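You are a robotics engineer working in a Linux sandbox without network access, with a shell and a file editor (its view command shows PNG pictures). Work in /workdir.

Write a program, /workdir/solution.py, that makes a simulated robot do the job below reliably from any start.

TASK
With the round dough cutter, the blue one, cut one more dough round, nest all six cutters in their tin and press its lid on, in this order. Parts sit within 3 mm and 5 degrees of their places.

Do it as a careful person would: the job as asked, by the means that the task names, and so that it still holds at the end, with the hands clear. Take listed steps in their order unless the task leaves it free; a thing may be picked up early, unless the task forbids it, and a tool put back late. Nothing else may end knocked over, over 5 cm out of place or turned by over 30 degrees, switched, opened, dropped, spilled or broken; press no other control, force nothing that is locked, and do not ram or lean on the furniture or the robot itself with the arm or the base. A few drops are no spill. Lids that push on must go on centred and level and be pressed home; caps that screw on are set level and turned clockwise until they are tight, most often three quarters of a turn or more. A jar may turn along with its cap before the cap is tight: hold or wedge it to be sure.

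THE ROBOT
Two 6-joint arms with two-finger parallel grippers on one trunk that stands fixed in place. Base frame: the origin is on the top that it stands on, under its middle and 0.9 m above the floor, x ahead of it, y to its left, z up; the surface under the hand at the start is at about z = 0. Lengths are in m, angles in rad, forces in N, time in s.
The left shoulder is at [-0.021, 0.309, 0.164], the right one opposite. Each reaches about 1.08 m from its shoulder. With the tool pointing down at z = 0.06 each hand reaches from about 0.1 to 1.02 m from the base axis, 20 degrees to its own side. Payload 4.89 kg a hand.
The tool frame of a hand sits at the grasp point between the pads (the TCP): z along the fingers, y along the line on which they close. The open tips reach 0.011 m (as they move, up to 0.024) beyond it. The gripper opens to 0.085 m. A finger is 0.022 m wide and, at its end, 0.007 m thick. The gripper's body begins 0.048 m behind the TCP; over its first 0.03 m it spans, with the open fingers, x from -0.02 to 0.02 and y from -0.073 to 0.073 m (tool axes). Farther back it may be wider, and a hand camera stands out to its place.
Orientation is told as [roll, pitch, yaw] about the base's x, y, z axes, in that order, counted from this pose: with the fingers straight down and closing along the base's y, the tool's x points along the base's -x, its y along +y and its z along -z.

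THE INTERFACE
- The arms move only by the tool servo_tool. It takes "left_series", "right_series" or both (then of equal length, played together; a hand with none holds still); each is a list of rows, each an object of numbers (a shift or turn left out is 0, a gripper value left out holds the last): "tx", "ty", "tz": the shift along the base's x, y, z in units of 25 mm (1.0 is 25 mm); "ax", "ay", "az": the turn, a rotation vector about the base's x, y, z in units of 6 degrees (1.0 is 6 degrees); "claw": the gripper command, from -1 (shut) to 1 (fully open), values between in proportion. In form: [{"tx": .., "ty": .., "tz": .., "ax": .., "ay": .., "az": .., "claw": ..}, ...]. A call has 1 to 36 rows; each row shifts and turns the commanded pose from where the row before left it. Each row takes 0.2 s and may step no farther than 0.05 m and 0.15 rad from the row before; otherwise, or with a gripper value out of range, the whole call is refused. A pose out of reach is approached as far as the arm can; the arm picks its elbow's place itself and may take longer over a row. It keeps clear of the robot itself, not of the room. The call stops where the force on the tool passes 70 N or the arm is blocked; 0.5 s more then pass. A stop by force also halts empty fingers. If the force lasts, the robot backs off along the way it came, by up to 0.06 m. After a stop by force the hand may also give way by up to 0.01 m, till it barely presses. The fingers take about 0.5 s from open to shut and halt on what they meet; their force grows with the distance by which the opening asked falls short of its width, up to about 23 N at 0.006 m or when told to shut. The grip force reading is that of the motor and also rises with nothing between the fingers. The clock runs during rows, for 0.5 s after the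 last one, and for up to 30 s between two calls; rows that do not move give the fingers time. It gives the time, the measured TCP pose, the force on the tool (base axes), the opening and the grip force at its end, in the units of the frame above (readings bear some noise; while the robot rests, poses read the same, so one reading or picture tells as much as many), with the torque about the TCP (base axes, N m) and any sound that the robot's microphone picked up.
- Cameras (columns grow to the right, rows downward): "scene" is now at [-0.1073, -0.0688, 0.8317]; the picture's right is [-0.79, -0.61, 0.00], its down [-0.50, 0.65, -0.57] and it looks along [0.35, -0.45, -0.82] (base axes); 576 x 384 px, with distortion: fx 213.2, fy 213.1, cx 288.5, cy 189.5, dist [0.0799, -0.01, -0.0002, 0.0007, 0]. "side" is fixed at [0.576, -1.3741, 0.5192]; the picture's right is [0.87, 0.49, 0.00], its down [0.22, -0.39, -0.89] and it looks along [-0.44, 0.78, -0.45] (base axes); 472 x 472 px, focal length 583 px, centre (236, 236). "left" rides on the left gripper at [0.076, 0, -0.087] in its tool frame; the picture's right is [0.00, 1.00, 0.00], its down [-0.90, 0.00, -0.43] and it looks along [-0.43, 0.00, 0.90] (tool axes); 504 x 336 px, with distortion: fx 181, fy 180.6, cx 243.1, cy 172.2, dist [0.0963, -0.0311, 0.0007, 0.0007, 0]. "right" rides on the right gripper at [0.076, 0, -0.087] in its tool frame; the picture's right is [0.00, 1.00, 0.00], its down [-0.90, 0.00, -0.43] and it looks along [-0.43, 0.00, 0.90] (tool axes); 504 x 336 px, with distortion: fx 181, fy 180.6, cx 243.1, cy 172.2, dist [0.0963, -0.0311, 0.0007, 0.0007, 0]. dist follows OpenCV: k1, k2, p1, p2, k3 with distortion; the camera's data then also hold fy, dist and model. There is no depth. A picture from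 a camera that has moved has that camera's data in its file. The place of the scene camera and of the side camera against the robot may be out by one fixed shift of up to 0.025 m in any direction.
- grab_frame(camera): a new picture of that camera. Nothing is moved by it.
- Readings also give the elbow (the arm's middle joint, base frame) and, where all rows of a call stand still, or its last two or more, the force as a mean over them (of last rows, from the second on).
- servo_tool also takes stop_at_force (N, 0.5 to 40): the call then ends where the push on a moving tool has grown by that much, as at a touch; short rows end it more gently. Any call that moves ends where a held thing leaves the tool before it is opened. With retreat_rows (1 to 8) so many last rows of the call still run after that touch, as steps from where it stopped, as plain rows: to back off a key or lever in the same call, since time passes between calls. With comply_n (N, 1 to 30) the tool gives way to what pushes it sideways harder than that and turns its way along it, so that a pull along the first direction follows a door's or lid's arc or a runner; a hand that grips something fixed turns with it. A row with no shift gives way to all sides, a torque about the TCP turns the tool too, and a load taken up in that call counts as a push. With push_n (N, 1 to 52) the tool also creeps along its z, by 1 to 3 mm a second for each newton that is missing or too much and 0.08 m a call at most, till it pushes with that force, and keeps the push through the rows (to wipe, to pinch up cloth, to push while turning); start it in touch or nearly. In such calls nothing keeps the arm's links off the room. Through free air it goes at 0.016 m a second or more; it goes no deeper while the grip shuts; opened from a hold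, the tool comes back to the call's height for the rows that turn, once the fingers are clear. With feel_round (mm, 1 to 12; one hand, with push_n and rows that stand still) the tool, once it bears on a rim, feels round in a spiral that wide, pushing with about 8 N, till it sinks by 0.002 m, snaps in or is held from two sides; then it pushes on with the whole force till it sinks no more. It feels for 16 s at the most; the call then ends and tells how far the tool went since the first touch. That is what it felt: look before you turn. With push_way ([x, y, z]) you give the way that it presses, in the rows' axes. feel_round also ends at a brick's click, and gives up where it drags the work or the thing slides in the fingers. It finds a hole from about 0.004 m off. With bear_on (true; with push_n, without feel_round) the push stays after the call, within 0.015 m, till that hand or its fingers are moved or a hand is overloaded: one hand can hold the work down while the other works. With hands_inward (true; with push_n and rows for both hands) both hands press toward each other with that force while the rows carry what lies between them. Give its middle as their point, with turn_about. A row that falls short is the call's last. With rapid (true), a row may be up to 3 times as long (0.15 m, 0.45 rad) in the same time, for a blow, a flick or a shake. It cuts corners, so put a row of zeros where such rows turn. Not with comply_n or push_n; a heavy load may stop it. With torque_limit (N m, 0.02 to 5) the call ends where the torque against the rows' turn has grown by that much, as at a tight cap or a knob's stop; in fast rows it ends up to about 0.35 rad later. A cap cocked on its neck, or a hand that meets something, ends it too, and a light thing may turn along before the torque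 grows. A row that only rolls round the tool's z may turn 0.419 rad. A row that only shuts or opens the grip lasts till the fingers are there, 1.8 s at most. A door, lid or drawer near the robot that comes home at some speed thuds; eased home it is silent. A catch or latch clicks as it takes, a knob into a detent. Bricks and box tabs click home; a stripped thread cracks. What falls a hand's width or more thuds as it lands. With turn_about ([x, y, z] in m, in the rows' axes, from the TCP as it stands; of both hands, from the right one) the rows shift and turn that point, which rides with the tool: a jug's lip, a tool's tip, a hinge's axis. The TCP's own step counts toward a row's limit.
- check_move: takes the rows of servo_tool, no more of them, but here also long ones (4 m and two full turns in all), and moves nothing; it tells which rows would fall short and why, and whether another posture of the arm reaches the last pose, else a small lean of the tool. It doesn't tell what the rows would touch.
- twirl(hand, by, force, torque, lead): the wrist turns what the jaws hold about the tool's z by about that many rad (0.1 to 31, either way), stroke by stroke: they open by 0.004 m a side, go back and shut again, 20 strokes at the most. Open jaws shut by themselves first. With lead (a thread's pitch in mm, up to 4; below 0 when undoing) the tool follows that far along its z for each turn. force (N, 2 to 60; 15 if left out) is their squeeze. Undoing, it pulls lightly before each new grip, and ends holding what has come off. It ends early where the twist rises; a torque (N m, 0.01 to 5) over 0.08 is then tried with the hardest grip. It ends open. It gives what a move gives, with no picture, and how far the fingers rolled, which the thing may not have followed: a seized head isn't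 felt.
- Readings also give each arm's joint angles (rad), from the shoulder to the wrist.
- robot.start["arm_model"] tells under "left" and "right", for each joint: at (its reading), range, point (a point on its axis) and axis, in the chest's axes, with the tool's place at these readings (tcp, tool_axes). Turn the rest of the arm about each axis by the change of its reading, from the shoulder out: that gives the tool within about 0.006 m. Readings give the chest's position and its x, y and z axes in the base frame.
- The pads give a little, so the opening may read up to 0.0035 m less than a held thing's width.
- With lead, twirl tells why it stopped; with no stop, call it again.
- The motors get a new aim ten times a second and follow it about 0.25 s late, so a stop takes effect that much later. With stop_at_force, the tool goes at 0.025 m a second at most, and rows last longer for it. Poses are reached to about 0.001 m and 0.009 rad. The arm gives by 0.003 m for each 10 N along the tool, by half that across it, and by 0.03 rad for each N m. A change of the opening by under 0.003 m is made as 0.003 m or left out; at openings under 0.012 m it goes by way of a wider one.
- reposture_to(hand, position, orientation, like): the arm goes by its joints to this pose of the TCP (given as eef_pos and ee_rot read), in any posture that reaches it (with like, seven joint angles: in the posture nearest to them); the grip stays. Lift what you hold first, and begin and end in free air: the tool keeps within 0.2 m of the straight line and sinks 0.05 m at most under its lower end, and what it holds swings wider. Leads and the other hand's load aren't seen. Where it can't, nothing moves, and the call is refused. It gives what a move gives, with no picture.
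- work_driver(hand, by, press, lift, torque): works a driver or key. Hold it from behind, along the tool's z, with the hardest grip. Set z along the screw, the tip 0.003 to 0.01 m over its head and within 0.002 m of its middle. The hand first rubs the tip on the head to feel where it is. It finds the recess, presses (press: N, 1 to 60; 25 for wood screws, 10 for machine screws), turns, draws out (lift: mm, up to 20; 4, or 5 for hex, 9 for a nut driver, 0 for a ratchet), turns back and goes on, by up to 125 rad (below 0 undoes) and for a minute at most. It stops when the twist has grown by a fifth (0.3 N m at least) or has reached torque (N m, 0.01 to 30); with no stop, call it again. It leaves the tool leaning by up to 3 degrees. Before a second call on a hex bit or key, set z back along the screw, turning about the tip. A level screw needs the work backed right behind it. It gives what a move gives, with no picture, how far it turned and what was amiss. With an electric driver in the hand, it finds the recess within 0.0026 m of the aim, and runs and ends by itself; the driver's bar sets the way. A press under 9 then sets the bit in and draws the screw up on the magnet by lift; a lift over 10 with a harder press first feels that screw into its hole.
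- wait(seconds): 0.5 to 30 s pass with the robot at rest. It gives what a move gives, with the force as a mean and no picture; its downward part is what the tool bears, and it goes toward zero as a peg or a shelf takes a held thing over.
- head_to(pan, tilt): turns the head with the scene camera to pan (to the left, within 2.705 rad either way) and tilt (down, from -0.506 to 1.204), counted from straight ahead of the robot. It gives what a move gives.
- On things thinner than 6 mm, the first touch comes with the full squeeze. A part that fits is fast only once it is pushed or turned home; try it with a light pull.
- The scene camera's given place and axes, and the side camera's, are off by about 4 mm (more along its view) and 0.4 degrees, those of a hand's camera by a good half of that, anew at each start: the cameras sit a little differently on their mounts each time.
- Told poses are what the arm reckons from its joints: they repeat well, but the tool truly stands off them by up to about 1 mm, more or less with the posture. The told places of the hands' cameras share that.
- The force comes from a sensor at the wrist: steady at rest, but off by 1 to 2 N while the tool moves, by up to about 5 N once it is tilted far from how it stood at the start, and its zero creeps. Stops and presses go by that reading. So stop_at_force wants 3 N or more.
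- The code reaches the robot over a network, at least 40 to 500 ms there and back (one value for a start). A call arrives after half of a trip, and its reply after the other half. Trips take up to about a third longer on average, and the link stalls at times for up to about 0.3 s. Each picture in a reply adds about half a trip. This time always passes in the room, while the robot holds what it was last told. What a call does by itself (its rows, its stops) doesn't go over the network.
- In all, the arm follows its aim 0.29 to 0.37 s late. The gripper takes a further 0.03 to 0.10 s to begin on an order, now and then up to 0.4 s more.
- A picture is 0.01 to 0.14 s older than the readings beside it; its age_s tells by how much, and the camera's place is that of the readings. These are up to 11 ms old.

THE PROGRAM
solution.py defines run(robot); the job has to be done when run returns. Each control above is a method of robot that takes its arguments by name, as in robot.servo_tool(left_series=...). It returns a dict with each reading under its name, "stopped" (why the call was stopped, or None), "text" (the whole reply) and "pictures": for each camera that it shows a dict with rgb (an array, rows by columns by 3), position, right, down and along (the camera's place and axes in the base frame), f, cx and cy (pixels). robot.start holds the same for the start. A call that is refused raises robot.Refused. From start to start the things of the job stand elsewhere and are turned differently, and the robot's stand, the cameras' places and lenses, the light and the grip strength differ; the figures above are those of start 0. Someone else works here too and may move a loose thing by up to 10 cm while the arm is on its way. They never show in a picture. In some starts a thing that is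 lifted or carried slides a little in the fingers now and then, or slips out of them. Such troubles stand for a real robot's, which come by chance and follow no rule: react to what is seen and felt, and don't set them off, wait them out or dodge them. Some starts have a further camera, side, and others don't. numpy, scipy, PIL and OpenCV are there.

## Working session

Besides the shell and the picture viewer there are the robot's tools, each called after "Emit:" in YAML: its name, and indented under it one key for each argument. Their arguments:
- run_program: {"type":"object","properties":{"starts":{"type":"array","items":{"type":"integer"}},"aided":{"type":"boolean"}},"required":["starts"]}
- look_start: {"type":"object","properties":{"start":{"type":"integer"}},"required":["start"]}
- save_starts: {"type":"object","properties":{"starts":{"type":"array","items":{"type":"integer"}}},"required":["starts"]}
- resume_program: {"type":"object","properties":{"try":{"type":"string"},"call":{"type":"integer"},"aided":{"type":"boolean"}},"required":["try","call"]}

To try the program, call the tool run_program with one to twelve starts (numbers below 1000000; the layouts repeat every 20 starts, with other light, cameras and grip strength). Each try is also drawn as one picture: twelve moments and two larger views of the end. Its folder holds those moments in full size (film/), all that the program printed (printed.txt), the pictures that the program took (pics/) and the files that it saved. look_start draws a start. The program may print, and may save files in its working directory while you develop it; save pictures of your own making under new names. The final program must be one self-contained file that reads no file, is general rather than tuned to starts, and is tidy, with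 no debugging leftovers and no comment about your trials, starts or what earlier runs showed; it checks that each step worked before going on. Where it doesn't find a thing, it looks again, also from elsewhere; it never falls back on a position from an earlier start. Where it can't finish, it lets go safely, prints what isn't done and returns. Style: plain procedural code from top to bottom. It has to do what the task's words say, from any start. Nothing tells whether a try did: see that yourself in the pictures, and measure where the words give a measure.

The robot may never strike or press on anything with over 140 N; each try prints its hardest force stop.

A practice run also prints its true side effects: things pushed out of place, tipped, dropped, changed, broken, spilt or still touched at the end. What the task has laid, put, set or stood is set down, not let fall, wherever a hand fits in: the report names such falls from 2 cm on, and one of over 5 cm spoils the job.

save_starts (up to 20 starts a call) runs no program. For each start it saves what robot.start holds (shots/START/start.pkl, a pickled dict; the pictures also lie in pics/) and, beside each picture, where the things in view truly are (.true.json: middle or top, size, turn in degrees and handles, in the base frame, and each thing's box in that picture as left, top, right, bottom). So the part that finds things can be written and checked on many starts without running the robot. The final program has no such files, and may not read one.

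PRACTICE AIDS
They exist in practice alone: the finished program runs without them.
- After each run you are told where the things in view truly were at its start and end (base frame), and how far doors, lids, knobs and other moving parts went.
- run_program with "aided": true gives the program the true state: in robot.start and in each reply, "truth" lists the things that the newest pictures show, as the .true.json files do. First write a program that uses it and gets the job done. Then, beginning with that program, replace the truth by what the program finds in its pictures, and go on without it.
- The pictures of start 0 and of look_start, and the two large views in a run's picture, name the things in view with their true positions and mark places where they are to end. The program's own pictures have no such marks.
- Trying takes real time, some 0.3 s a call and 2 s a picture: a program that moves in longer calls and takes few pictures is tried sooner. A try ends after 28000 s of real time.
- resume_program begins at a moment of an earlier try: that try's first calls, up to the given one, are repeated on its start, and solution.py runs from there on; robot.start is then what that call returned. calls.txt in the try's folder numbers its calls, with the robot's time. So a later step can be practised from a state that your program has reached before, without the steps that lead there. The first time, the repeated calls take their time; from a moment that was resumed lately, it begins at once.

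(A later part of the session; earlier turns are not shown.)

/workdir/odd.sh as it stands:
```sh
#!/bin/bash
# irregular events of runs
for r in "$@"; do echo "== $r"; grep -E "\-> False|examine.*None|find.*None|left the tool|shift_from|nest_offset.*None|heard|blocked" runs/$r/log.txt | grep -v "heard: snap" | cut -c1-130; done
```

Emit:
run_program:
  starts: [138,139,140,141,142,143,144,145,146,147,148,149]
  aided: true

```text
start 138: the program ran to its end; ended at 316 s after 201 calls; force stops 0; side effects: none; picture: runs/038_start138/film.png
truly, at the start (base frame, m): round dough cutter middle [0.216, -0.239, 0.018], turned 2.0 degrees; dough sheet middle [0.389, -0.266, 0.004]; cutter tin middle [0.188, -0.675, 0.022], turned -90.0 degrees; giant dough cutter middle [0.001, -0.66, 0.017], turned -75.0 degrees; wide dough cutter middle [0.162, -0.815, 0.017], turned -90.0 degrees; large dough cutter middle [0.275, -0.886, 0.017], turned -32.0 degrees; small dough cutter middle [0.256, -0.769, 0.017], turned -63.0 degrees; tiny dough cutter middle [0.336, -0.642, 0.017], turned 127.0 degrees; cutter tin lid middle [0.022, -0.93, 0.019], turned -102.0 degrees; serving plate middle [0.45, -0.83, 0.01], turned -90.0 degrees; mug middle [0.51, -0.985, 0.048], turned -150.0 degrees; kitchen scale middle [0.32, -1.07, 0.009], turned -90.0 degrees; kitchen scale tare button middle [0.234, -1.125, 0.019], slid to -0.0 (shut 0.0, open 0.002); measuring jug middle [0.64, -0.815, 0.073], turned -120.0 degrees; kettle switch middle [0.606, -1.032, 0.038], turned to -0.0 degrees (shut 0.0, open 14.0); sponge middle [0.515, -1.12, 0.016]
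truly, at the end (base frame, m): round dough cutter middle [0.188, -0.676, 0.021], turned -54.0 degrees; dough sheet middle [0.391, -0.265, 0.005]; cutter tin middle [0.188, -0.678, 0.022], turned -90.0 degrees; giant dough cutter middle [0.188, -0.679, 0.021], turned -34.0 degrees; wide dough cutter middle [0.188, -0.678, 0.021], turned -74.0 degrees; large dough cutter middle [0.189, -0.678, 0.021], turned -28.0 degrees; small dough cutter middle [0.187, -0.678, 0.021], turned -36.0 degrees; tiny dough cutter middle [0.189, -0.677, 0.021], turned 102.0 degrees; cutter tin lid middle [0.188, -0.678, 0.053], turned -72.0 degrees; rolling pin middle [0.43, 0.19, 0.028], turned 2.0 degrees; serving plate middle [0.45, -0.83, 0.01], turned -90.0 degrees; dough round middle [0.285, -0.363, 0.005]; dough scrap middle [0.254, -0.344, 0.004]; dough round middle [0.275, -0.303, 0.006]; artificial mandarin plant middle [0.568, -0.518, 0.119], turned -40.0 degrees
truly, parts that move: kitchen scale tare button slides from 0 (shut) to 2 (open) mm: -0 at the start, -0 to -0 on the way, -0 at the end; kettle switch turns from 0 (shut) to 14 (open) degrees: -0 at the start, -0 to -0 on the way, -0 at the end; pan cupboard door turns from 0 (shut) to 108 (open) degrees: 0 at the start, 0 to 0 on the way, 0 at the end
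Done: a round is cut, the six cutters are nested and the lid is on.

start 139: the program ran to its end; ended at 251 s after 164 calls; force stops 0; side effects: none; picture: runs/038_start139/film.png
truly, at the start (base frame, m): round dough cutter middle [0.302, -0.232, 0.025], turned -83.0 degrees; dough sheet middle [0.389, -0.266, 0.004]; cutter tin middle [0.188, -0.675, 0.022], turned -90.0 degrees; giant dough cutter middle [-0.017, -0.832, 0.017], turned -4.0 degrees; wide dough cutter middle [0.166, -0.813, 0.017], turned -92.0 degrees; large dough cutter middle [0.275, -0.91, 0.017], turned 178.0 degrees; small dough cutter middle [0.284, -0.739, 0.017], turned -59.0 degrees; tiny dough cutter middle [0.333, -0.637, 0.017], turned -141.0 degrees; cutter tin lid middle [0.108, -0.992, 0.019], turned -72.0 degrees; serving plate middle [0.45, -0.83, 0.01], turned -90.0 degrees; mug middle [0.51, -0.985, 0.048], turned -150.0 degrees; kitchen scale middle [0.32, -1.07, 0.009], turned -90.0 degrees; rolling pin middle [0.43, 0.19, 0.028], turned 2.0 degrees; measuring jug middle [0.64, -0.815, 0.073], turned -120.0 degrees; kettle lid middle [0.715, -1.017, 0.215], turned to -0.0 degrees (shut 0.0, open 82.0); kitchen scale tare button middle [0.234, -1.125, 0.019], slid to -0.0 (shut 0.0, open 0.002)
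truly, at the end (base frame, m): round dough cutter middle [0.187, -0.678, 0.021], turned -161.0 degrees; dough sheet middle [0.389, -0.265, 0.005]; cutter tin middle [0.189, -0.677, 0.022], turned -90.0 degrees; giant dough cutter middle [0.189, -0.677, 0.021], turned 34.0 degrees; wide dough cutter middle [0.188, -0.677, 0.021], turned -78.0 degrees; large dough cutter middle [0.189, -0.677, 0.021], turned -178.0 degrees; small dough cutter middle [0.188, -0.676, 0.021], turned -38.0 degrees; tiny dough cutter middle [0.189, -0.677, 0.021], turned -166.0 degrees; cutter tin lid middle [0.189, -0.677, 0.053], turned -51.0 degrees; rolling pin middle [0.43, 0.19, 0.028], turned 2.0 degrees; serving plate middle [0.45, -0.83, 0.01], turned -90.0 degrees; dough round middle [0.284, -0.364, 0.005]; dough scrap middle [0.252, -0.345, 0.004]; dough round middle [0.274, -0.304, 0.006]; artificial mandarin plant middle [0.568, -0.518, 0.119], turned -40.0 degrees
truly, parts that move: kettle lid turns from 0 (shut) to 82 (open) degrees: -0 at the start, -0 to -0 on the way, -0 at the end; kitchen scale tare button slides from 0 (shut) to 2 (open) mm: -0 at the start, -0 to -0 on the way, -0 at the end; pan cupboard door turns from 0 (shut) to 108 (open) degrees: 0 at the start, 0 to 0 on the way, 0 at the end
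Done: a round is cut, the six cutters are nested and the lid is on.

start 140: the program ran to its end; ended at 308 s after 176 calls; force stops 0; side effects: none; picture: runs/038_start140/film.png
truly, at the start (base frame, m): round dough cutter middle [0.302, -0.232, 0.025], turned -83.0 degrees; dough sheet middle [0.389, -0.266, 0.004]; cutter tin middle [0.181, -0.687, 0.022], turned -93.0 degrees; giant dough cutter middle [0.03, -0.761, 0.017], turned 172.0 degrees; wide dough cutter middle [0.162, -0.815, 0.017], turned -90.0 degrees; large dough cutter middle [0.213, -0.921, 0.017], turned 175.0 degrees; small dough cutter middle [0.324, -0.638, 0.017], turned -102.0 degrees; tiny dough cutter middle [0.306, -0.715, 0.017], turned -78.0 degrees; cutter tin lid middle [0.059, -0.973, 0.019], turned 19.0 degrees; serving plate middle [0.45, -0.83, 0.01], turned -90.0 degrees; mug middle [0.51, -0.985, 0.048], turned -150.0 degrees; kitchen scale middle [0.32, -1.07, 0.009], turned -90.0 degrees; rolling pin middle [0.43, 0.19, 0.028], turned 2.0 degrees; silicone baking mat middle [0.45, -0.25, 0.0], its own corners [[0.199, 0.1, 0.0], [0.198, -0.6, 0.0], [0.701, -0.6, 0.0], [0.702, 0.1, 0.0]], 99% lying open; kitchen scale tare button middle [0.234, -1.125, 0.019], slid to -0.0 (shut 0.0, open 0.002); measuring jug middle [0.64, -0.815, 0.073], turned -120.0 degrees
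truly, at the end (base frame, m): round dough cutter middle [0.179, -0.688, 0.021], turned -162.0 degrees; dough sheet middle [0.395, -0.264, 0.005]; cutter tin middle [0.18, -0.688, 0.022], turned -93.0 degrees; giant dough cutter middle [0.179, -0.688, 0.021], turned -157.0 degrees; wide dough cutter middle [0.18, -0.689, 0.021], turned -49.0 degrees; large dough cutter middle [0.18, -0.688, 0.021], turned -178.0 degrees; small dough cutter middle [0.181, -0.688, 0.021], turned -128.0 degrees; tiny dough cutter middle [0.18, -0.688, 0.021], turned -93.0 degrees; cutter tin lid middle [0.18, -0.688, 0.053], turned 44.0 degrees; rolling pin middle [0.43, 0.19, 0.028], turned 2.0 degrees; serving plate middle [0.45, -0.83, 0.01], turned -90.0 degrees; dough round middle [0.293, -0.358, 0.005]; dough scrap middle [0.265, -0.337, 0.004]; kitchen scale middle [0.32, -1.07, 0.009], turned -90.0 degrees; dough round middle [0.285, -0.299, 0.005]
truly, parts that move: kitchen scale tare button slides from 0 (shut) to 2 (open) mm: -0 at the start, -0 to -0 on the way, -0 at the end; pan cupboard door turns from 0 (shut) to 108 (open) degrees: 0 at the start, 0 to 0 on the way, 0 at the end
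Done: a round is cut, the six cutters are nested and the lid is on.

start 141: the program ran to its end; ended at 293 s after 192 calls; force stops 0; side effects: none; picture: runs/038_start141/film.png
truly, at the start (base frame, m): round dough cutter middle [0.301, -0.232, 0.025], turned -94.0 degrees; dough sheet middle [0.389, -0.266, 0.004]; cutter tin middle [0.183, -0.681, 0.022], turned -94.0 degrees; giant dough cutter middle [0.026, -0.779, 0.017], turned 158.0 degrees; wide dough cutter middle [0.162, -0.815, 0.017], turned -90.0 degrees; large dough cutter middle [0.277, -0.885, 0.017], turned -29.0 degrees; small dough cutter middle [0.298, -0.721, 0.017], turned -145.0 degrees; tiny dough cutter middle [0.348, -0.653, 0.017], turned 91.0 degrees; cutter tin lid middle [0.055, -0.974, 0.019], turned 114.0 degrees; serving plate middle [0.45, -0.83, 0.01], turned -90.0 degrees; mug middle [0.51, -0.985, 0.048], turned -150.0 degrees; kitchen scale middle [0.32, -1.07, 0.009], turned -90.0 degrees; rolling pin middle [0.43, 0.19, 0.028], turned 2.0 degrees; silicone baking mat middle [0.45, -0.25, 0.0], its own corners [[0.199, 0.1, 0.0], [0.199, -0.6, 0.0], [0.702, -0.6, 0.0], [0.702, 0.1, 0.0]], 99% lying open; kitchen scale tare button middle [0.234, -1.125, 0.019], slid to -0.0 (shut 0.0, open 0.002); measuring jug middle [0.64, -0.815, 0.073], turned -120.0 degrees
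truly, at the end (base frame, m): round dough cutter middle [0.182, -0.682, 0.021], turned -176.0 degrees; dough sheet middle [0.389, -0.265, 0.005]; cutter tin middle [0.183, -0.681, 0.022], turned -94.0 degrees; giant dough cutter middle [0.183, -0.681, 0.021], turned -171.0 degrees; wide dough cutter middle [0.183, -0.681, 0.021], turned -79.0 degrees; large dough cutter middle [0.183, -0.682, 0.021], turned -28.0 degrees; small dough cutter middle [0.182, -0.682, 0.021], turned -160.0 degrees; tiny dough cutter middle [0.182, -0.682, 0.021], turned 64.0 degrees; cutter tin lid middle [0.183, -0.681, 0.053], turned 142.0 degrees; rolling pin middle [0.43, 0.19, 0.028], turned 2.0 degrees; serving plate middle [0.45, -0.83, 0.01], turned -90.0 degrees; dough round middle [0.284, -0.364, 0.005]; dough scrap middle [0.252, -0.345, 0.004]; dough round middle [0.274, -0.304, 0.006]; artificial mandarin plant middle [0.569, -0.517, 0.119], turned -40.0 degrees
truly, parts that move: kitchen scale tare button slides from 0 (shut) to 2 (open) mm: -0 at the start, -0 to -0 on the way, -0 at the end; pan cupboard door turns from 0 (shut) to 108 (open) degrees: 0 at the start, 0 to 0 on the way, 0 at the end
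Done: a round is cut, the six cutters are nested and the lid is on.

start 142: the program ran to its end; ended at 331 s after 197 calls; force stops 0; side effects: none; picture: runs/038_start142/film.png
truly, at the start (base frame, m): round dough cutter middle [0.217, -0.413, 0.018], turned -105.0 degrees; dough sheet middle [0.389, -0.166, 0.004]; cutter tin middle [0.183, -0.588, 0.022], turned -92.0 degrees; giant dough cutter middle [0.012, -0.66, 0.017], turned 120.0 degrees; wide dough cutter middle [0.162, -0.715, 0.017], turned -90.0 degrees; large dough cutter middle [0.269, -0.775, 0.017], turned -21.0 degrees; small dough cutter middle [0.307, -0.64, 0.017], turned -106.0 degrees; tiny dough cutter middle [0.352, -0.55, 0.017], turned 74.0 degrees; cutter tin lid middle [0.056, -0.883, 0.019], turned -126.0 degrees; kitchen scale tare button middle [0.234, -1.025, 0.019], slid to -0.0 (shut 0.0, open 0.002); kitchen scale middle [0.32, -0.97, 0.009], turned -90.0 degrees; silicone baking mat middle [0.45, -0.15, 0.0], its own corners [[0.199, 0.2, 0.0], [0.198, -0.5, 0.0], [0.701, -0.5, 0.0], [0.702, 0.2, 0.0]], 99% lying open; dough round middle [0.274, -0.204, 0.006]; mug middle [0.51, -0.885, 0.048], turned -150.0 degrees; dough round middle [0.284, -0.264, 0.005]; dough scrap middle [0.252, -0.245, 0.004]
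truly, at the end (base frame, m): round dough cutter middle [0.186, -0.59, 0.021], turned -25.0 degrees; dough sheet middle [0.389, -0.166, 0.005]; cutter tin middle [0.186, -0.591, 0.022], turned -91.0 degrees; giant dough cutter middle [0.186, -0.591, 0.021], turned 168.0 degrees; wide dough cutter middle [0.187, -0.591, 0.021], turned -72.0 degrees; large dough cutter middle [0.185, -0.59, 0.021], turned 75.0 degrees; small dough cutter middle [0.186, -0.591, 0.021], turned -28.0 degrees; tiny dough cutter middle [0.186, -0.591, 0.021], turned 136.0 degrees; cutter tin lid middle [0.186, -0.591, 0.053], turned 1.0 degrees; serving plate middle [0.45, -0.73, 0.01], turned -90.0 degrees; rolling pin middle [0.43, 0.29, 0.028], turned 2.0 degrees; silicone baking mat middle [0.45, -0.15, 0.0], its own corners [[0.199, 0.2, 0.0], [0.198, -0.5, 0.0], [0.701, -0.5, 0.0], [0.702, 0.2, 0.0]], 99% lying open; dough round middle [0.284, -0.264, 0.005]; dough scrap middle [0.252, -0.245, 0.004]; dough round middle [0.274, -0.204, 0.006]; kitchen scale middle [0.32, -0.97, 0.009], turned -90.0 degrees
truly, parts that move: kitchen scale tare button slides from 0 (shut) to 2 (open) mm: -0 at the start, -0 to -0 on the way, -0 at the end
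Done: a round is cut, the six cutters are nested and the lid is on.

start 143: the program ran to its end; ended at 275 s after 176 calls; force stops 0; side effects: none; picture: runs/038_start143/film.png
truly, at the start (base frame, m): round dough cutter middle [0.302, -0.232, 0.025], turned -83.0 degrees; dough sheet middle [0.389, -0.266, 0.004]; cutter tin middle [0.191, -0.674, 0.022], turned -88.0 degrees; giant dough cutter middle [0.018, -0.818, 0.017], turned -157.0 degrees; wide dough cutter middle [0.162, -0.815, 0.017], turned -90.0 degrees; large dough cutter middle [0.272, -0.88, 0.017], turned -21.0 degrees; small dough cutter middle [0.306, -0.767, 0.017], turned -170.0 degrees; tiny dough cutter middle [0.326, -0.686, 0.017], turned -166.0 degrees; cutter tin lid middle [0.039, -1.018, 0.019], turned 4.0 degrees; silicone baking mat middle [0.45, -0.25, 0.0], its own corners [[0.199, 0.1, 0.0], [0.198, -0.6, 0.0], [0.701, -0.6, 0.0], [0.702, 0.1, 0.0]], 99% lying open; rolling pin middle [0.43, 0.19, 0.028], turned 2.0 degrees; mug middle [0.51, -0.985, 0.048], turned -150.0 degrees; serving plate middle [0.45, -0.83, 0.01], turned -90.0 degrees; kitchen scale middle [0.32, -1.07, 0.009], turned -90.0 degrees; dough round middle [0.274, -0.304, 0.006]; kettle lid middle [0.715, -1.017, 0.215], turned to -0.0 degrees (shut 0.0, open 82.0)
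truly, at the end (base frame, m): round dough cutter middle [0.191, -0.677, 0.021], turned -160.0 degrees; dough sheet middle [0.389, -0.266, 0.005]; cutter tin middle [0.191, -0.677, 0.022], turned -88.0 degrees; giant dough cutter middle [0.191, -0.677, 0.021], turned -124.0 degrees; wide dough cutter middle [0.191, -0.677, 0.021], turned -77.0 degrees; large dough cutter middle [0.191, -0.677, 0.021], turned -18.0 degrees; small dough cutter middle [0.191, -0.676, 0.021], turned -178.0 degrees; tiny dough cutter middle [0.192, -0.676, 0.021], turned 176.0 degrees; cutter tin lid middle [0.191, -0.677, 0.053], turned 34.0 degrees; rolling pin middle [0.43, 0.19, 0.028], turned 2.0 degrees; serving plate middle [0.45, -0.83, 0.01], turned -90.0 degrees; dough round middle [0.284, -0.364, 0.005]; dough scrap middle [0.253, -0.345, 0.004]; dough round middle [0.274, -0.304, 0.006]; artificial mandarin plant middle [0.568, -0.518, 0.119], turned -40.0 degrees
truly, parts that move: kettle lid turns from 0 (shut) to 82 (open) degrees: -0 at the start, -0 to -0 on the way, -0 at the end; kitchen scale tare button slides from 0 (shut) to 2 (open) mm: -0 at the start, -0 to -0 on the way, -0 at the end; pan cupboard door turns from 0 (shut) to 108 (open) degrees: 0 at the start, 0 to 0 on the way, 0 at the end
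Done: a round is cut, the six cutters are nested and the lid is on.

start 144: the program ran to its end; ended at 325 s after 197 calls; force stops 0; side effects: none; picture: runs/038_start144/film.png
truly, at the start (base frame, m): round dough cutter middle [0.216, -0.194, 0.018], turned 94.0 degrees; dough sheet middle [0.389, -0.266, 0.004]; cutter tin middle [0.185, -0.669, 0.022], turned -91.0 degrees; giant dough cutter middle [-0.029, -0.695, 0.017], turned 175.0 degrees; wide dough cutter middle [0.162, -0.815, 0.017], turned -90.0 degrees; large dough cutter middle [0.275, -0.875, 0.017], turned -33.0 degrees; small dough cutter middle [0.3, -0.771, 0.017], turned -51.0 degrees; tiny dough cutter middle [0.335, -0.691, 0.017], turned 141.0 degrees; cutter tin lid middle [0.011, -0.942, 0.019], turned 80.0 degrees; serving plate middle [0.45, -0.83, 0.01], turned -90.0 degrees; mug middle [0.51, -0.985, 0.048], turned -150.0 degrees; kitchen scale middle [0.32, -1.07, 0.009], turned -90.0 degrees; kitchen scale tare button middle [0.234, -1.125, 0.019], slid to -0.0 (shut 0.0, open 0.002); measuring jug middle [0.64, -0.815, 0.073], turned -120.0 degrees; kettle switch middle [0.606, -1.032, 0.038], turned to -0.0 degrees (shut 0.0, open 14.0); sponge middle [0.515, -1.12, 0.016]
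truly, at the end (base frame, m): round dough cutter middle [0.185, -0.671, 0.021], turned 38.0 degrees; dough sheet middle [0.389, -0.266, 0.005]; cutter tin middle [0.185, -0.671, 0.022], turned -91.0 degrees; giant dough cutter middle [0.185, -0.67, 0.021], turned -142.0 degrees; wide dough cutter middle [0.186, -0.671, 0.021], turned -70.0 degrees; large dough cutter middle [0.184, -0.671, 0.021], turned -32.0 degrees; small dough cutter middle [0.184, -0.671, 0.021], turned -58.0 degrees; tiny dough cutter middle [0.184, -0.671, 0.021], turned 122.0 degrees; cutter tin lid middle [0.185, -0.671, 0.053], turned 113.0 degrees; rolling pin middle [0.43, 0.19, 0.028], turned 2.0 degrees; serving plate middle [0.45, -0.83, 0.01], turned -90.0 degrees; dough round middle [0.284, -0.364, 0.005]; dough scrap middle [0.252, -0.345, 0.004]; dough round middle [0.273, -0.304, 0.006]; artificial mandarin plant middle [0.568, -0.518, 0.119], turned -40.0 degrees
truly, parts that move: kitchen scale tare button slides from 0 (shut) to 2 (open) mm: -0 at the start, -0 to -0 on the way, -0 at the end; kettle switch turns from 0 (shut) to 14 (open) degrees: -0 at the start, -0 to -0 on the way, -0 at the end; pan cupboard door turns from 0 (shut) to 108 (open) degrees: 0 at the start, 0 to 0 on the way, 0 at the end
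Done: a round is cut, the six cutters are nested and the lid is on.

start 145: the program ran to its end; ended at 314 s after 174 calls; force stops 0; side effects: none; picture: runs/038_start145/film.png
truly, at the start (base frame, m): round dough cutter middle [0.309, -0.228, 0.025], turned -88.0 degrees; dough sheet middle [0.389, -0.266, 0.004]; cutter tin middle [0.188, -0.675, 0.022], turned -90.0 degrees; giant dough cutter middle [0.023, -0.631, 0.017], turned 42.0 degrees; wide dough cutter middle [0.162, -0.815, 0.017], turned -90.0 degrees; large dough cutter middle [0.281, -0.879, 0.017], turned -28.0 degrees; small dough cutter middle [0.296, -0.767, 0.017], turned -60.0 degrees; tiny dough cutter middle [0.307, -0.691, 0.017], turned -80.0 degrees; cutter tin lid middle [0.079, -0.982, 0.019], turned 176.0 degrees; serving plate middle [0.45, -0.83, 0.01], turned -90.0 degrees; mug middle [0.51, -0.985, 0.048], turned -150.0 degrees; kitchen scale middle [0.32, -1.07, 0.009], turned -90.0 degrees; silicone baking mat middle [0.45, -0.25, 0.0], its own corners [[0.199, 0.1, 0.0], [0.199, -0.6, 0.0], [0.702, -0.6, 0.0], [0.702, 0.1, 0.0]], 99% lying open; measuring jug middle [0.64, -0.815, 0.073], turned -120.0 degrees; kitchen scale tare button middle [0.234, -1.125, 0.019], slid to -0.0 (shut 0.0, open 0.002); kettle lid middle [0.715, -1.017, 0.215], turned to -0.0 degrees (shut 0.0, open 82.0)
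truly, at the end (base frame, m): round dough cutter middle [0.188, -0.676, 0.021], turned -156.0 degrees; dough sheet middle [0.389, -0.265, 0.005]; cutter tin middle [0.188, -0.675, 0.022], turned -90.0 degrees; giant dough cutter middle [0.188, -0.677, 0.021], turned 78.0 degrees; wide dough cutter middle [0.188, -0.676, 0.021], turned -77.0 degrees; large dough cutter middle [0.188, -0.676, 0.021], turned -26.0 degrees; small dough cutter middle [0.188, -0.675, 0.021], turned -68.0 degrees; tiny dough cutter middle [0.188, -0.676, 0.021], turned -96.0 degrees; cutter tin lid middle [0.188, -0.675, 0.053], turned -159.0 degrees; rolling pin middle [0.43, 0.19, 0.028], turned 2.0 degrees; serving plate middle [0.45, -0.83, 0.01], turned -90.0 degrees; dough round middle [0.284, -0.364, 0.005]; dough scrap middle [0.252, -0.345, 0.004]; dough round middle [0.274, -0.304, 0.006]; artificial mandarin plant middle [0.569, -0.517, 0.119], turned -40.0 degrees
truly, parts that move: kitchen scale tare button slides from 0 (shut) to 2 (open) mm: -0 at the start, -0 to -0 on the way, -0 at the end; kettle lid turns from 0 (shut) to 82 (open) degrees: -0 at the start, -0 to -0 on the way, -0 at the end
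Done: a round is cut, the six cutters are nested and the lid is on.

start 146: the program ran to its end; ended at 282 s after 185 calls; force stops 0; side effects: none; picture: runs/038_start146/film.png
truly, at the start (base frame, m): round dough cutter middle [0.305, -0.232, 0.025], turned -86.0 degrees; dough sheet middle [0.389, -0.266, 0.004]; cutter tin middle [0.183, -0.681, 0.022], turned -85.0 degrees; giant dough cutter middle [0.0, -0.649, 0.017], turned 166.0 degrees; wide dough cutter middle [0.162, -0.815, 0.017], turned -90.0 degrees; large dough cutter middle [0.271, -0.883, 0.017], turned -53.0 degrees; small dough cutter middle [0.289, -0.752, 0.017], turned -69.0 degrees; tiny dough cutter middle [0.346, -0.671, 0.017], turned -31.0 degrees; cutter tin lid middle [0.076, -0.951, 0.019], turned 98.0 degrees; mug middle [0.51, -0.985, 0.048], turned -150.0 degrees; serving plate middle [0.45, -0.83, 0.01], turned -90.0 degrees; kitchen scale middle [0.32, -1.07, 0.009], turned -90.0 degrees; oil dish middle [0.79, 0.04, 0.023], turned -90.0 degrees; kitchen scale tare button middle [0.234, -1.125, 0.019], slid to -0.0 (shut 0.0, open 0.002); silicone baking mat middle [0.45, -0.25, 0.0], its own corners [[0.199, 0.1, 0.0], [0.199, -0.6, 0.0], [0.702, -0.6, 0.0], [0.702, 0.1, 0.0]], 99% lying open; rolling pin middle [0.43, 0.19, 0.028], turned 2.0 degrees
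truly, at the end (base frame, m): round dough cutter middle [0.183, -0.683, 0.021], turned -162.0 degrees; dough sheet middle [0.389, -0.265, 0.005]; cutter tin middle [0.183, -0.683, 0.022], turned -84.0 degrees; giant dough cutter middle [0.182, -0.684, 0.021], turned -154.0 degrees; wide dough cutter middle [0.182, -0.684, 0.021], turned -78.0 degrees; large dough cutter middle [0.182, -0.684, 0.021], turned -53.0 degrees; small dough cutter middle [0.184, -0.683, 0.021], turned -79.0 degrees; tiny dough cutter middle [0.183, -0.684, 0.021], turned -55.0 degrees; cutter tin lid middle [0.183, -0.683, 0.053], turned 121.0 degrees; rolling pin middle [0.43, 0.19, 0.028], turned 2.0 degrees; serving plate middle [0.45, -0.83, 0.01], turned -90.0 degrees; dough round middle [0.284, -0.364, 0.005]; dough scrap middle [0.252, -0.345, 0.004]; dough round middle [0.274, -0.304, 0.006]; artificial mandarin plant middle [0.569, -0.517, 0.119], turned -40.0 degrees
truly, parts that move: kitchen scale tare button slides from 0 (shut) to 2 (open) mm: -0 at the start, -0 to -0 on the way, -0 at the end
Done: a round is cut, the six cutters are nested and the lid is on.

start 147: the program ran to its end; ended at 268 s after 180 calls; force stops 0; side effects: none; picture: runs/038_start147/film.png
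truly, at the start (base frame, m): round dough cutter middle [0.302, -0.232, 0.025], turned -83.0 degrees; dough sheet middle [0.389, -0.266, 0.004]; cutter tin middle [0.188, -0.675, 0.022], turned -90.0 degrees; giant dough cutter middle [0.005, -0.733, 0.017], turned 117.0 degrees; wide dough cutter middle [0.162, -0.815, 0.017], turned -90.0 degrees; large dough cutter middle [0.284, -0.851, 0.017], turned 1.0 degrees; small dough cutter middle [0.29, -0.757, 0.017], turned -69.0 degrees; tiny dough cutter middle [0.369, -0.684, 0.017], turned 156.0 degrees; cutter tin lid middle [0.055, -1.062, 0.019], turned -73.0 degrees; serving plate middle [0.45, -0.83, 0.01], turned -90.0 degrees; mug middle [0.51, -0.985, 0.048], turned -150.0 degrees; kitchen scale middle [0.32, -1.07, 0.009], turned -90.0 degrees; kitchen scale tare button middle [0.234, -1.125, 0.019], slid to -0.0 (shut 0.0, open 0.002); measuring jug middle [0.64, -0.815, 0.073], turned -120.0 degrees; kettle switch middle [0.606, -1.032, 0.038], turned to -0.0 degrees (shut 0.0, open 14.0); sponge middle [0.515, -1.12, 0.016]
truly, at the end (base frame, m): round dough cutter middle [0.188, -0.676, 0.021], turned -160.0 degrees; dough sheet middle [0.389, -0.266, 0.005]; cutter tin middle [0.189, -0.675, 0.022], turned -90.0 degrees; giant dough cutter middle [0.189, -0.676, 0.021], turned 154.0 degrees; wide dough cutter middle [0.188, -0.675, 0.021], turned -76.0 degrees; large dough cutter middle [0.189, -0.674, 0.021], turned 1.0 degrees; small dough cutter middle [0.19, -0.675, 0.021], turned -77.0 degrees; tiny dough cutter middle [0.187, -0.675, 0.021], turned 136.0 degrees; cutter tin lid middle [0.189, -0.675, 0.053], turned -43.0 degrees; rolling pin middle [0.43, 0.19, 0.028], turned 2.0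 degrees; serving plate middle [0.45, -0.83, 0.01], turned -90.0 degrees; dough round middle [0.284, -0.364, 0.005]; dough scrap middle [0.253, -0.345, 0.004]; dough round middle [0.274, -0.304, 0.006]; artificial mandarin plant middle [0.569, -0.517, 0.119], turned -40.0 degrees
truly, parts that move: kitchen scale tare button slides from 0 (shut) to 2 (open) mm: -0 at the start, -0 to -0 on the way, -0 at the end; kettle switch turns from 0 (shut) to 14 (open) degrees: -0 at the start, -0 to -0 on the way, -0 at the end
Done: a round is cut, the six cutters are nested and the lid is on.

start 148: the program ran to its end; ended at 280 s after 182 calls; force stops 0; side effects: none; picture: runs/038_start148/film.png
truly, at the start (base frame, m): round dough cutter middle [0.302, -0.232, 0.025], turned -83.0 degrees; dough sheet middle [0.389, -0.266, 0.004]; cutter tin middle [0.188, -0.675, 0.022], turned -90.0 degrees; giant dough cutter middle [-0.005, -0.731, 0.017], turned -75.0 degrees; wide dough cutter middle [0.16, -0.811, 0.017], turned -83.0 degrees; large dough cutter middle [0.222, -0.923, 0.017], turned -174.0 degrees; small dough cutter middle [0.291, -0.709, 0.017], turned -91.0 degrees; tiny dough cutter middle [0.355, -0.643, 0.017], turned 70.0 degrees; cutter tin lid middle [0.093, -1.065, 0.019], turned -14.0 degrees; serving plate middle [0.45, -0.83, 0.01], turned -90.0 degrees; mug middle [0.51, -0.985, 0.048], turned -150.0 degrees; kitchen scale middle [0.32, -1.07, 0.009], turned -90.0 degrees; rolling pin middle [0.43, 0.19, 0.028], turned 2.0 degrees; silicone baking mat middle [0.45, -0.25, 0.0], its own corners [[0.199, 0.1, 0.0], [0.198, -0.6, 0.0], [0.701, -0.6, 0.0], [0.702, 0.1, 0.0]], 99% lying open; kitchen scale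 tare button middle [0.234, -1.125, 0.019], slid to -0.0 (shut 0.0, open 0.002); measuring jug middle [0.64, -0.815, 0.073], turned -120.0 degrees
truly, at the end (base frame, m): round dough cutter middle [0.189, -0.676, 0.021], turned -161.0 degrees; dough sheet middle [0.389, -0.266, 0.005]; cutter tin middle [0.188, -0.676, 0.022], turned -90.0 degrees; giant dough cutter middle [0.188, -0.677, 0.021], turned -37.0 degrees; wide dough cutter middle [0.188, -0.676, 0.021], turned -71.0 degrees; large dough cutter middle [0.188, -0.676, 0.021], turned -164.0 degrees; small dough cutter middle [0.188, -0.675, 0.021], turned -72.0 degrees; tiny dough cutter middle [0.187, -0.676, 0.021], turned 44.0 degrees; cutter tin lid middle [0.188, -0.676, 0.053], turned 10.0 degrees; rolling pin middle [0.43, 0.19, 0.028], turned 2.0 degrees; serving plate middle [0.45, -0.83, 0.01], turned -90.0 degrees; dough round middle [0.284, -0.364, 0.005]; dough scrap middle [0.252, -0.345, 0.004]; dough round middle [0.273, -0.304, 0.006]; artificial mandarin plant middle [0.568, -0.518, 0.119], turned -40.0 degrees
truly, parts that move: kitchen scale tare button slides from 0 (shut) to 2 (open) mm: -0 at the start, -0 to -0 on the way, -0 at the end
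Done: a round is cut, the six cutters are nested and the lid is on.

start 149: the program ran to its end; ended at 266 s after 182 calls; force stops 0; side effects: none; picture: runs/038_start149/film.png
truly, at the start (base frame, m): round dough cutter middle [0.302, -0.282, 0.025], turned -83.0 degrees; dough sheet middle [0.389, -0.316, 0.004]; cutter tin middle [0.195, -0.728, 0.022], turned -86.0 degrees; giant dough cutter middle [0.019, -0.676, 0.017], turned -68.0 degrees; wide dough cutter middle [0.166, -0.878, 0.017], turned -89.0 degrees; large dough cutter middle [0.285, -0.962, 0.017], turned -12.0 degrees; small dough cutter middle [0.282, -0.842, 0.017], turned 6.0 degrees; tiny dough cutter middle [0.298, -0.68, 0.017], turned -103.0 degrees; cutter tin lid middle [0.08, -1.066, 0.019], turned 95.0 degrees; serving plate middle [0.45, -0.88, 0.01], turned -90.0 degrees; mug middle [0.51, -1.035, 0.048], turned -150.0 degrees; kitchen scale middle [0.32, -1.12, 0.009], turned -90.0 degrees; measuring jug middle [0.64, -0.865, 0.073], turned -120.0 degrees; rolling pin middle [0.43, 0.14, 0.028], turned 2.0 degrees; silicone baking mat middle [0.45, -0.3, 0.0], its own corners [[0.199, 0.05, 0.0], [0.198, -0.65, 0.0], [0.701, -0.65, 0.0], [0.702, 0.05, 0.0]], 99% lying open; kitchen scale tare button middle [0.234, -1.175, 0.019], slid to -0.0 (shut 0.0, open 0.002)
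truly, at the end (base frame, m): round dough cutter middle [0.195, -0.729, 0.021], turned -160.0 degrees; dough sheet middle [0.391, -0.315, 0.005]; cutter tin middle [0.195, -0.729, 0.022], turned -85.0 degrees; giant dough cutter middle [0.195, -0.729, 0.021], turned -36.0 degrees; wide dough cutter middle [0.195, -0.729, 0.021], turned -79.0 degrees; large dough cutter middle [0.194, -0.73, 0.021], turned -11.0 degrees; small dough cutter middle [0.194, -0.73, 0.021], turned 2.0 degrees; tiny dough cutter middle [0.194, -0.728, 0.021], turned -121.0 degrees; cutter tin lid middle [0.195, -0.729, 0.053], turned 117.0 degrees; rolling pin middle [0.43, 0.14, 0.028], turned 2.0 degrees; serving plate middle [0.45, -0.88, 0.01], turned -90.0 degrees; dough round middle [0.286, -0.412, 0.005]; dough scrap middle [0.255, -0.393, 0.004]; dough round middle [0.277, -0.352, 0.006]; artificial mandarin plant middle [0.568, -0.568, 0.119], turned -40.0 degrees
truly, parts that move: kitchen scale tare button slides from 0 (shut) to 2 (open) mm: -0 at the start, -0 to -0 on the way, -0 at the end
Done: a round is cut, the six cutters are nested and the lid is on.
```

```bash
cd /workdir && ./odd.sh $(ls runs | grep ^038) | grep -v "go left \[0.[23].*0.29\]" | cut -c1-110; grep -v fit_circle runs/038_start140/log.txt | head -32 | cut -c1-150
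```

```text
== 038_start138
[160 c87 p20] shift_from_inside giant [0.002, -0.0004] [0.1887, -0.6759] -> None 
[195 c115 p28] shift_from_inside wide [0.0008, -0.0014] [0.1893, -0.6767] -> None 
== 038_start139
== 038_start140
[170 c89 p22] shift_from_inside wide [-0.0016, 0.0003] [0.1799, -0.6869] -> None 
== 038_start141
[174 c107 p27] shift_from_outside tiny [-0.0013, 0.0012] [0.1832, -0.6804] -> None 
[252 c168 p46] STOP stopped in row 4 (right hand): the held thing left the tool; the commanded pose is now the
[253 c168 p46] holds right 0.0275 -> False w 0.0
[253 c168 p46] holds right 0.0275 -> False w 0.0
[253 c168 p46] carry 0.0275 -> False 
[256 c170 p46] put_lid_on [0.0547, -0.9725] 0.0050 -> False 
== 038_start142
[79 c46 p7] press_through [0.3249, -0.0739] 1.5708 -> False 
[292 c177 p47] shift_from_above large [0.0006, -0.0015] [0.1841, -0.5887] -> None 
== 038_start143
[153 c90 p23] shift_from_inside wide [0.0014, 0.0005] [0.1919, -0.6747] -> None 
== 038_start144
[256 c154 p41] shift_from_above round [0.0009, 0.0012] [0.1859, -0.6692] -> None 
== 038_start145
[174 c88 p22] shift_from_inside wide [0.001, 0.0012] [0.1887, -0.6748] -> None 
== 038_start146
[130 c71 p19] shift_from_inside giant [0.0012, -0.0027] [0.1822, -0.681] -> None 
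[162 c97 p26] shift_from_inside wide [0.0006, -0.0024] [0.1825, -0.6825] -> None 
== 038_start147
[210 c140 p40] shift_from_above round [-0.0012, -0.001] [0.1881, -0.6748] -> None 
== 038_start148
[135 c76 p17] shift_from_inside giant [0.0024, -0.0019] [0.1885, -0.6744] -> None 
== 038_start149
[125 c69 p17] shift_from_inside giant [0.0004, 0.0015] [0.1955, -0.7277] -> None 
[231 c160 p44] shift_from_above large [0.0018, -0.0011] [0.195, -0.728] -> None 
[7 c3 p1] spot round [0.36, -0.27] 0.3000 -> ([0.306, -0.234],0.9080) 
[12 c6 p2] spot round [0.306, -0.234] 0.1300 -> ([0.308, -0.234],0.9660) 
[12 c6 p2] measure round [0.308, -0.234] -> [0.3064, -0.2338] err [4.4, -1.8]
[12 c7 p3] measure round [0.3064, -0.2338] -> [0.3064, -0.2338] err [4.4, -1.8]
[12 c7 p3] examine left round [0.306, -0.234] -> [0.3064, -0.2338] 
[12 c7 p3] find left round -> [0.3064, -0.2338] 
[12 c7 p3] dough_around [0.3064, -0.2338] 0.0040 0.0160 -> 1.0000 
[12 c7 p3] dough_around [0.3064, -0.2338] 0.0372 0.0390 -> 1.0000 
[12 c7 p3] dough_around [0.3064, -0.2338] 0.0020 0.0200 -> 1.0000 
[12 c8 p3] side_for [0.3064, -0.2338] -> 1.9199 
[20 c12 p4] shows round [0.3064, -0.2338] 0.0250 -> True 
[24 c13 p4] feel left [0.3064, -0.2338, 0.041] -1.2217 -0.8727 -> 0.0005 F [1.3, -0.8, -0.5] z 0.0408
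[25 c14 p4] holds left 0.0600 -> True w 0.0595
[25 c14 p4] take_slanted [0.3064, -0.2338] 0.0080 1.9199 -> True 
[38 c17 p4] feel right [0.3249, -0.2845, 0.066] 0.3491 0 -> 0.0009 F [0.6, -0.4, -0.2] z 0.0654
[41 c18 p4] feel right [0.3249, -0.2845, 0.0215] 0.3491 0 -> 0.0005 F [0.1, 0.2, -0.2] z 0.0217
[41 c18 p4] finger_in [0.3064, -0.2338] 1.9199 -> True 
[41 c18 p4] holds left 0.0600 -> True w 0.0595
[41 c19 p4] STOP stopped in row 1 (left hand): the force on the tool changed by as much as was asked; the commanded pose now li
[43 c19 p4] feel left [0.3064, -0.2338, 0.024] -1.2217 -0.8727 -> 0.0090 F [-0.1, 0.3, 1.3] z 0.0329
[43 c19 p4] press_through [0.3064, -0.2338] 1.9199 -> True 
[59 c25 p4] side_for [0.328, -0.502] -> 1.3963 
[61 c26 p4] holds left 0.0600 -> True w 0.06
[68 c29 p4] holds left 0.0600 -> True w 0.06
[70 c30 p4] feel left [0.328, -0.502, 0.033] -1.7453 -0.8727 -> 0.0008 F [0.9, 0.4, 2.5] z 0.0337
[74 c32 p4] move_slanted [0.328, -0.502] 0.0010 1.3963 -> True 
[78 c34 p5] dough_around [0.3087, -0.2334] 0.0050 0.0200 -> 1.0000 
[78 c34 p5] round_is_cut [0.3064, -0.2338] -> True 
[87 c38 p6] spot tin [0.17, -0.78] 0.3000 -> ([0.178, -0.682],0.9754) 
[87 c38 p6] spot lid [0.17, -0.78] 0.3000 -> ([0.058, -0.966],0.7385) 
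[87 c38 p6] spot giant [0.17, -0.78] 0.3000 -> ([0.028, -0.756],0.9902) 
[87 c38 p6] spot wide [0.17, -0.78] 0.3000 -> ([0.16, -0.81],0.9974) 
```

```bash
cd /workdir && grep -v "fit_circle.*0.0340" runs/038_start142/log.txt | sed -n '/finger_in/,/round_is_cut/p' | cut -c1-150; grep -h -B2 "press_through" runs/03[8]*/log.txt runs/026*/log.txt | grep "feel left" | awk '{print $NF, $(NF-2)}' | tr '\n' ';'
```

```text
[76 c44 p7] finger_in [0.3249, -0.0739] 1.5708 -> True 
[76 c44 p7] holds left 0.0600 -> True w 0.0592
[76 c45 p7] STOP stopped in row 1 (left hand): the force on the tool changed by as much as was asked; the commanded pose now li
[77 c45 p7] feel left [0.3249, -0.0739, 0.024] -1.5708 -0.8727 -> 0.0128 F [0.3, 1.2, 1.9] z 0.0368
[77 c46 p7] STOP stopped in row 1 (left hand): the force on the tool changed by as much as was asked; the commanded pose now li
[79 c46 p7] feel left [0.3249, -0.0739, 0.024] -1.5708 -0.8727 -> 0.0125 F [-0.3, 1.3, 2.4] z 0.0365
[79 c46 p7] press_through [0.3249, -0.0739] 1.5708 -> False 
[96 c53 p7] side_for [0.332, -0.45] -> 1.5708 
[97 c54 p7] holds left 0.0600 -> True w 0.0588
[101 c55 p7] holds left 0.0600 -> True w 0.0588
[101 c56 p7] STOP stopped in row 2 (left hand): the force on the tool changed by as much as was asked; the commanded pose now li
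[103 c56 p7] feel left [0.332, -0.45, 0.033] -1.5708 -0.8727 -> 0.0045 F [-0.3, 0.5, 0.2] z 0.0374
[106 c58 p7] move_slanted [0.332, -0.45] 0.0010 1.5708 -> True 
[111 c60 p8] fit_circle [0.3249, -0.0739] 0.0080 0.0290 0.0012 -> ([0.3238, -0.0739],0.0262,1.0000) 
[111 c60 p8] dough_around [0.3238, -0.0739] 0.0050 0.0200 -> 1.0000 
[111 c60 p8] round_is_cut [0.3249, -0.0739] -> True 
0.034 1.7];0.0341 4.4];0.0329 1.3];0.0345 2.7];0.0365 2.4];0.0342 3.8];0.0338 1.2];0.0353 4.2];0.0338 24.2];0.0334 -2.4];0.033 3.6];0.033 2.8];0.0341 2.6];0.0336 3.4];0.0348 0.7];0.0339 2.0];0.0328 1.3];0.0341 -1.3];0.0341 2.1];0.0305 1.2];0.0335 5.0];
```

```bash
cd /workdir && python3 - <<'EOF'
import ast,re
s=open('core.py').read(); t=ast.parse(s)
names=[n.name for n in t.body if isinstance(n,(ast.FunctionDef,ast.ClassDef))]
for n in t.body:
    if isinstance(n,ast.Assign):
        for x in ast.walk(n.targets[0]):
            if isinstance(x,ast.Name): names.append(x.id)
print([n for n in names if len(re.findall(r'\b%s\b'%n,s))<2], max(len(l) for l in s.split('\n')), len(s.split('\n')))
EOF
cp core.py solution.py; cp core.py core_v1.py
```

```text
[] 129 914
```

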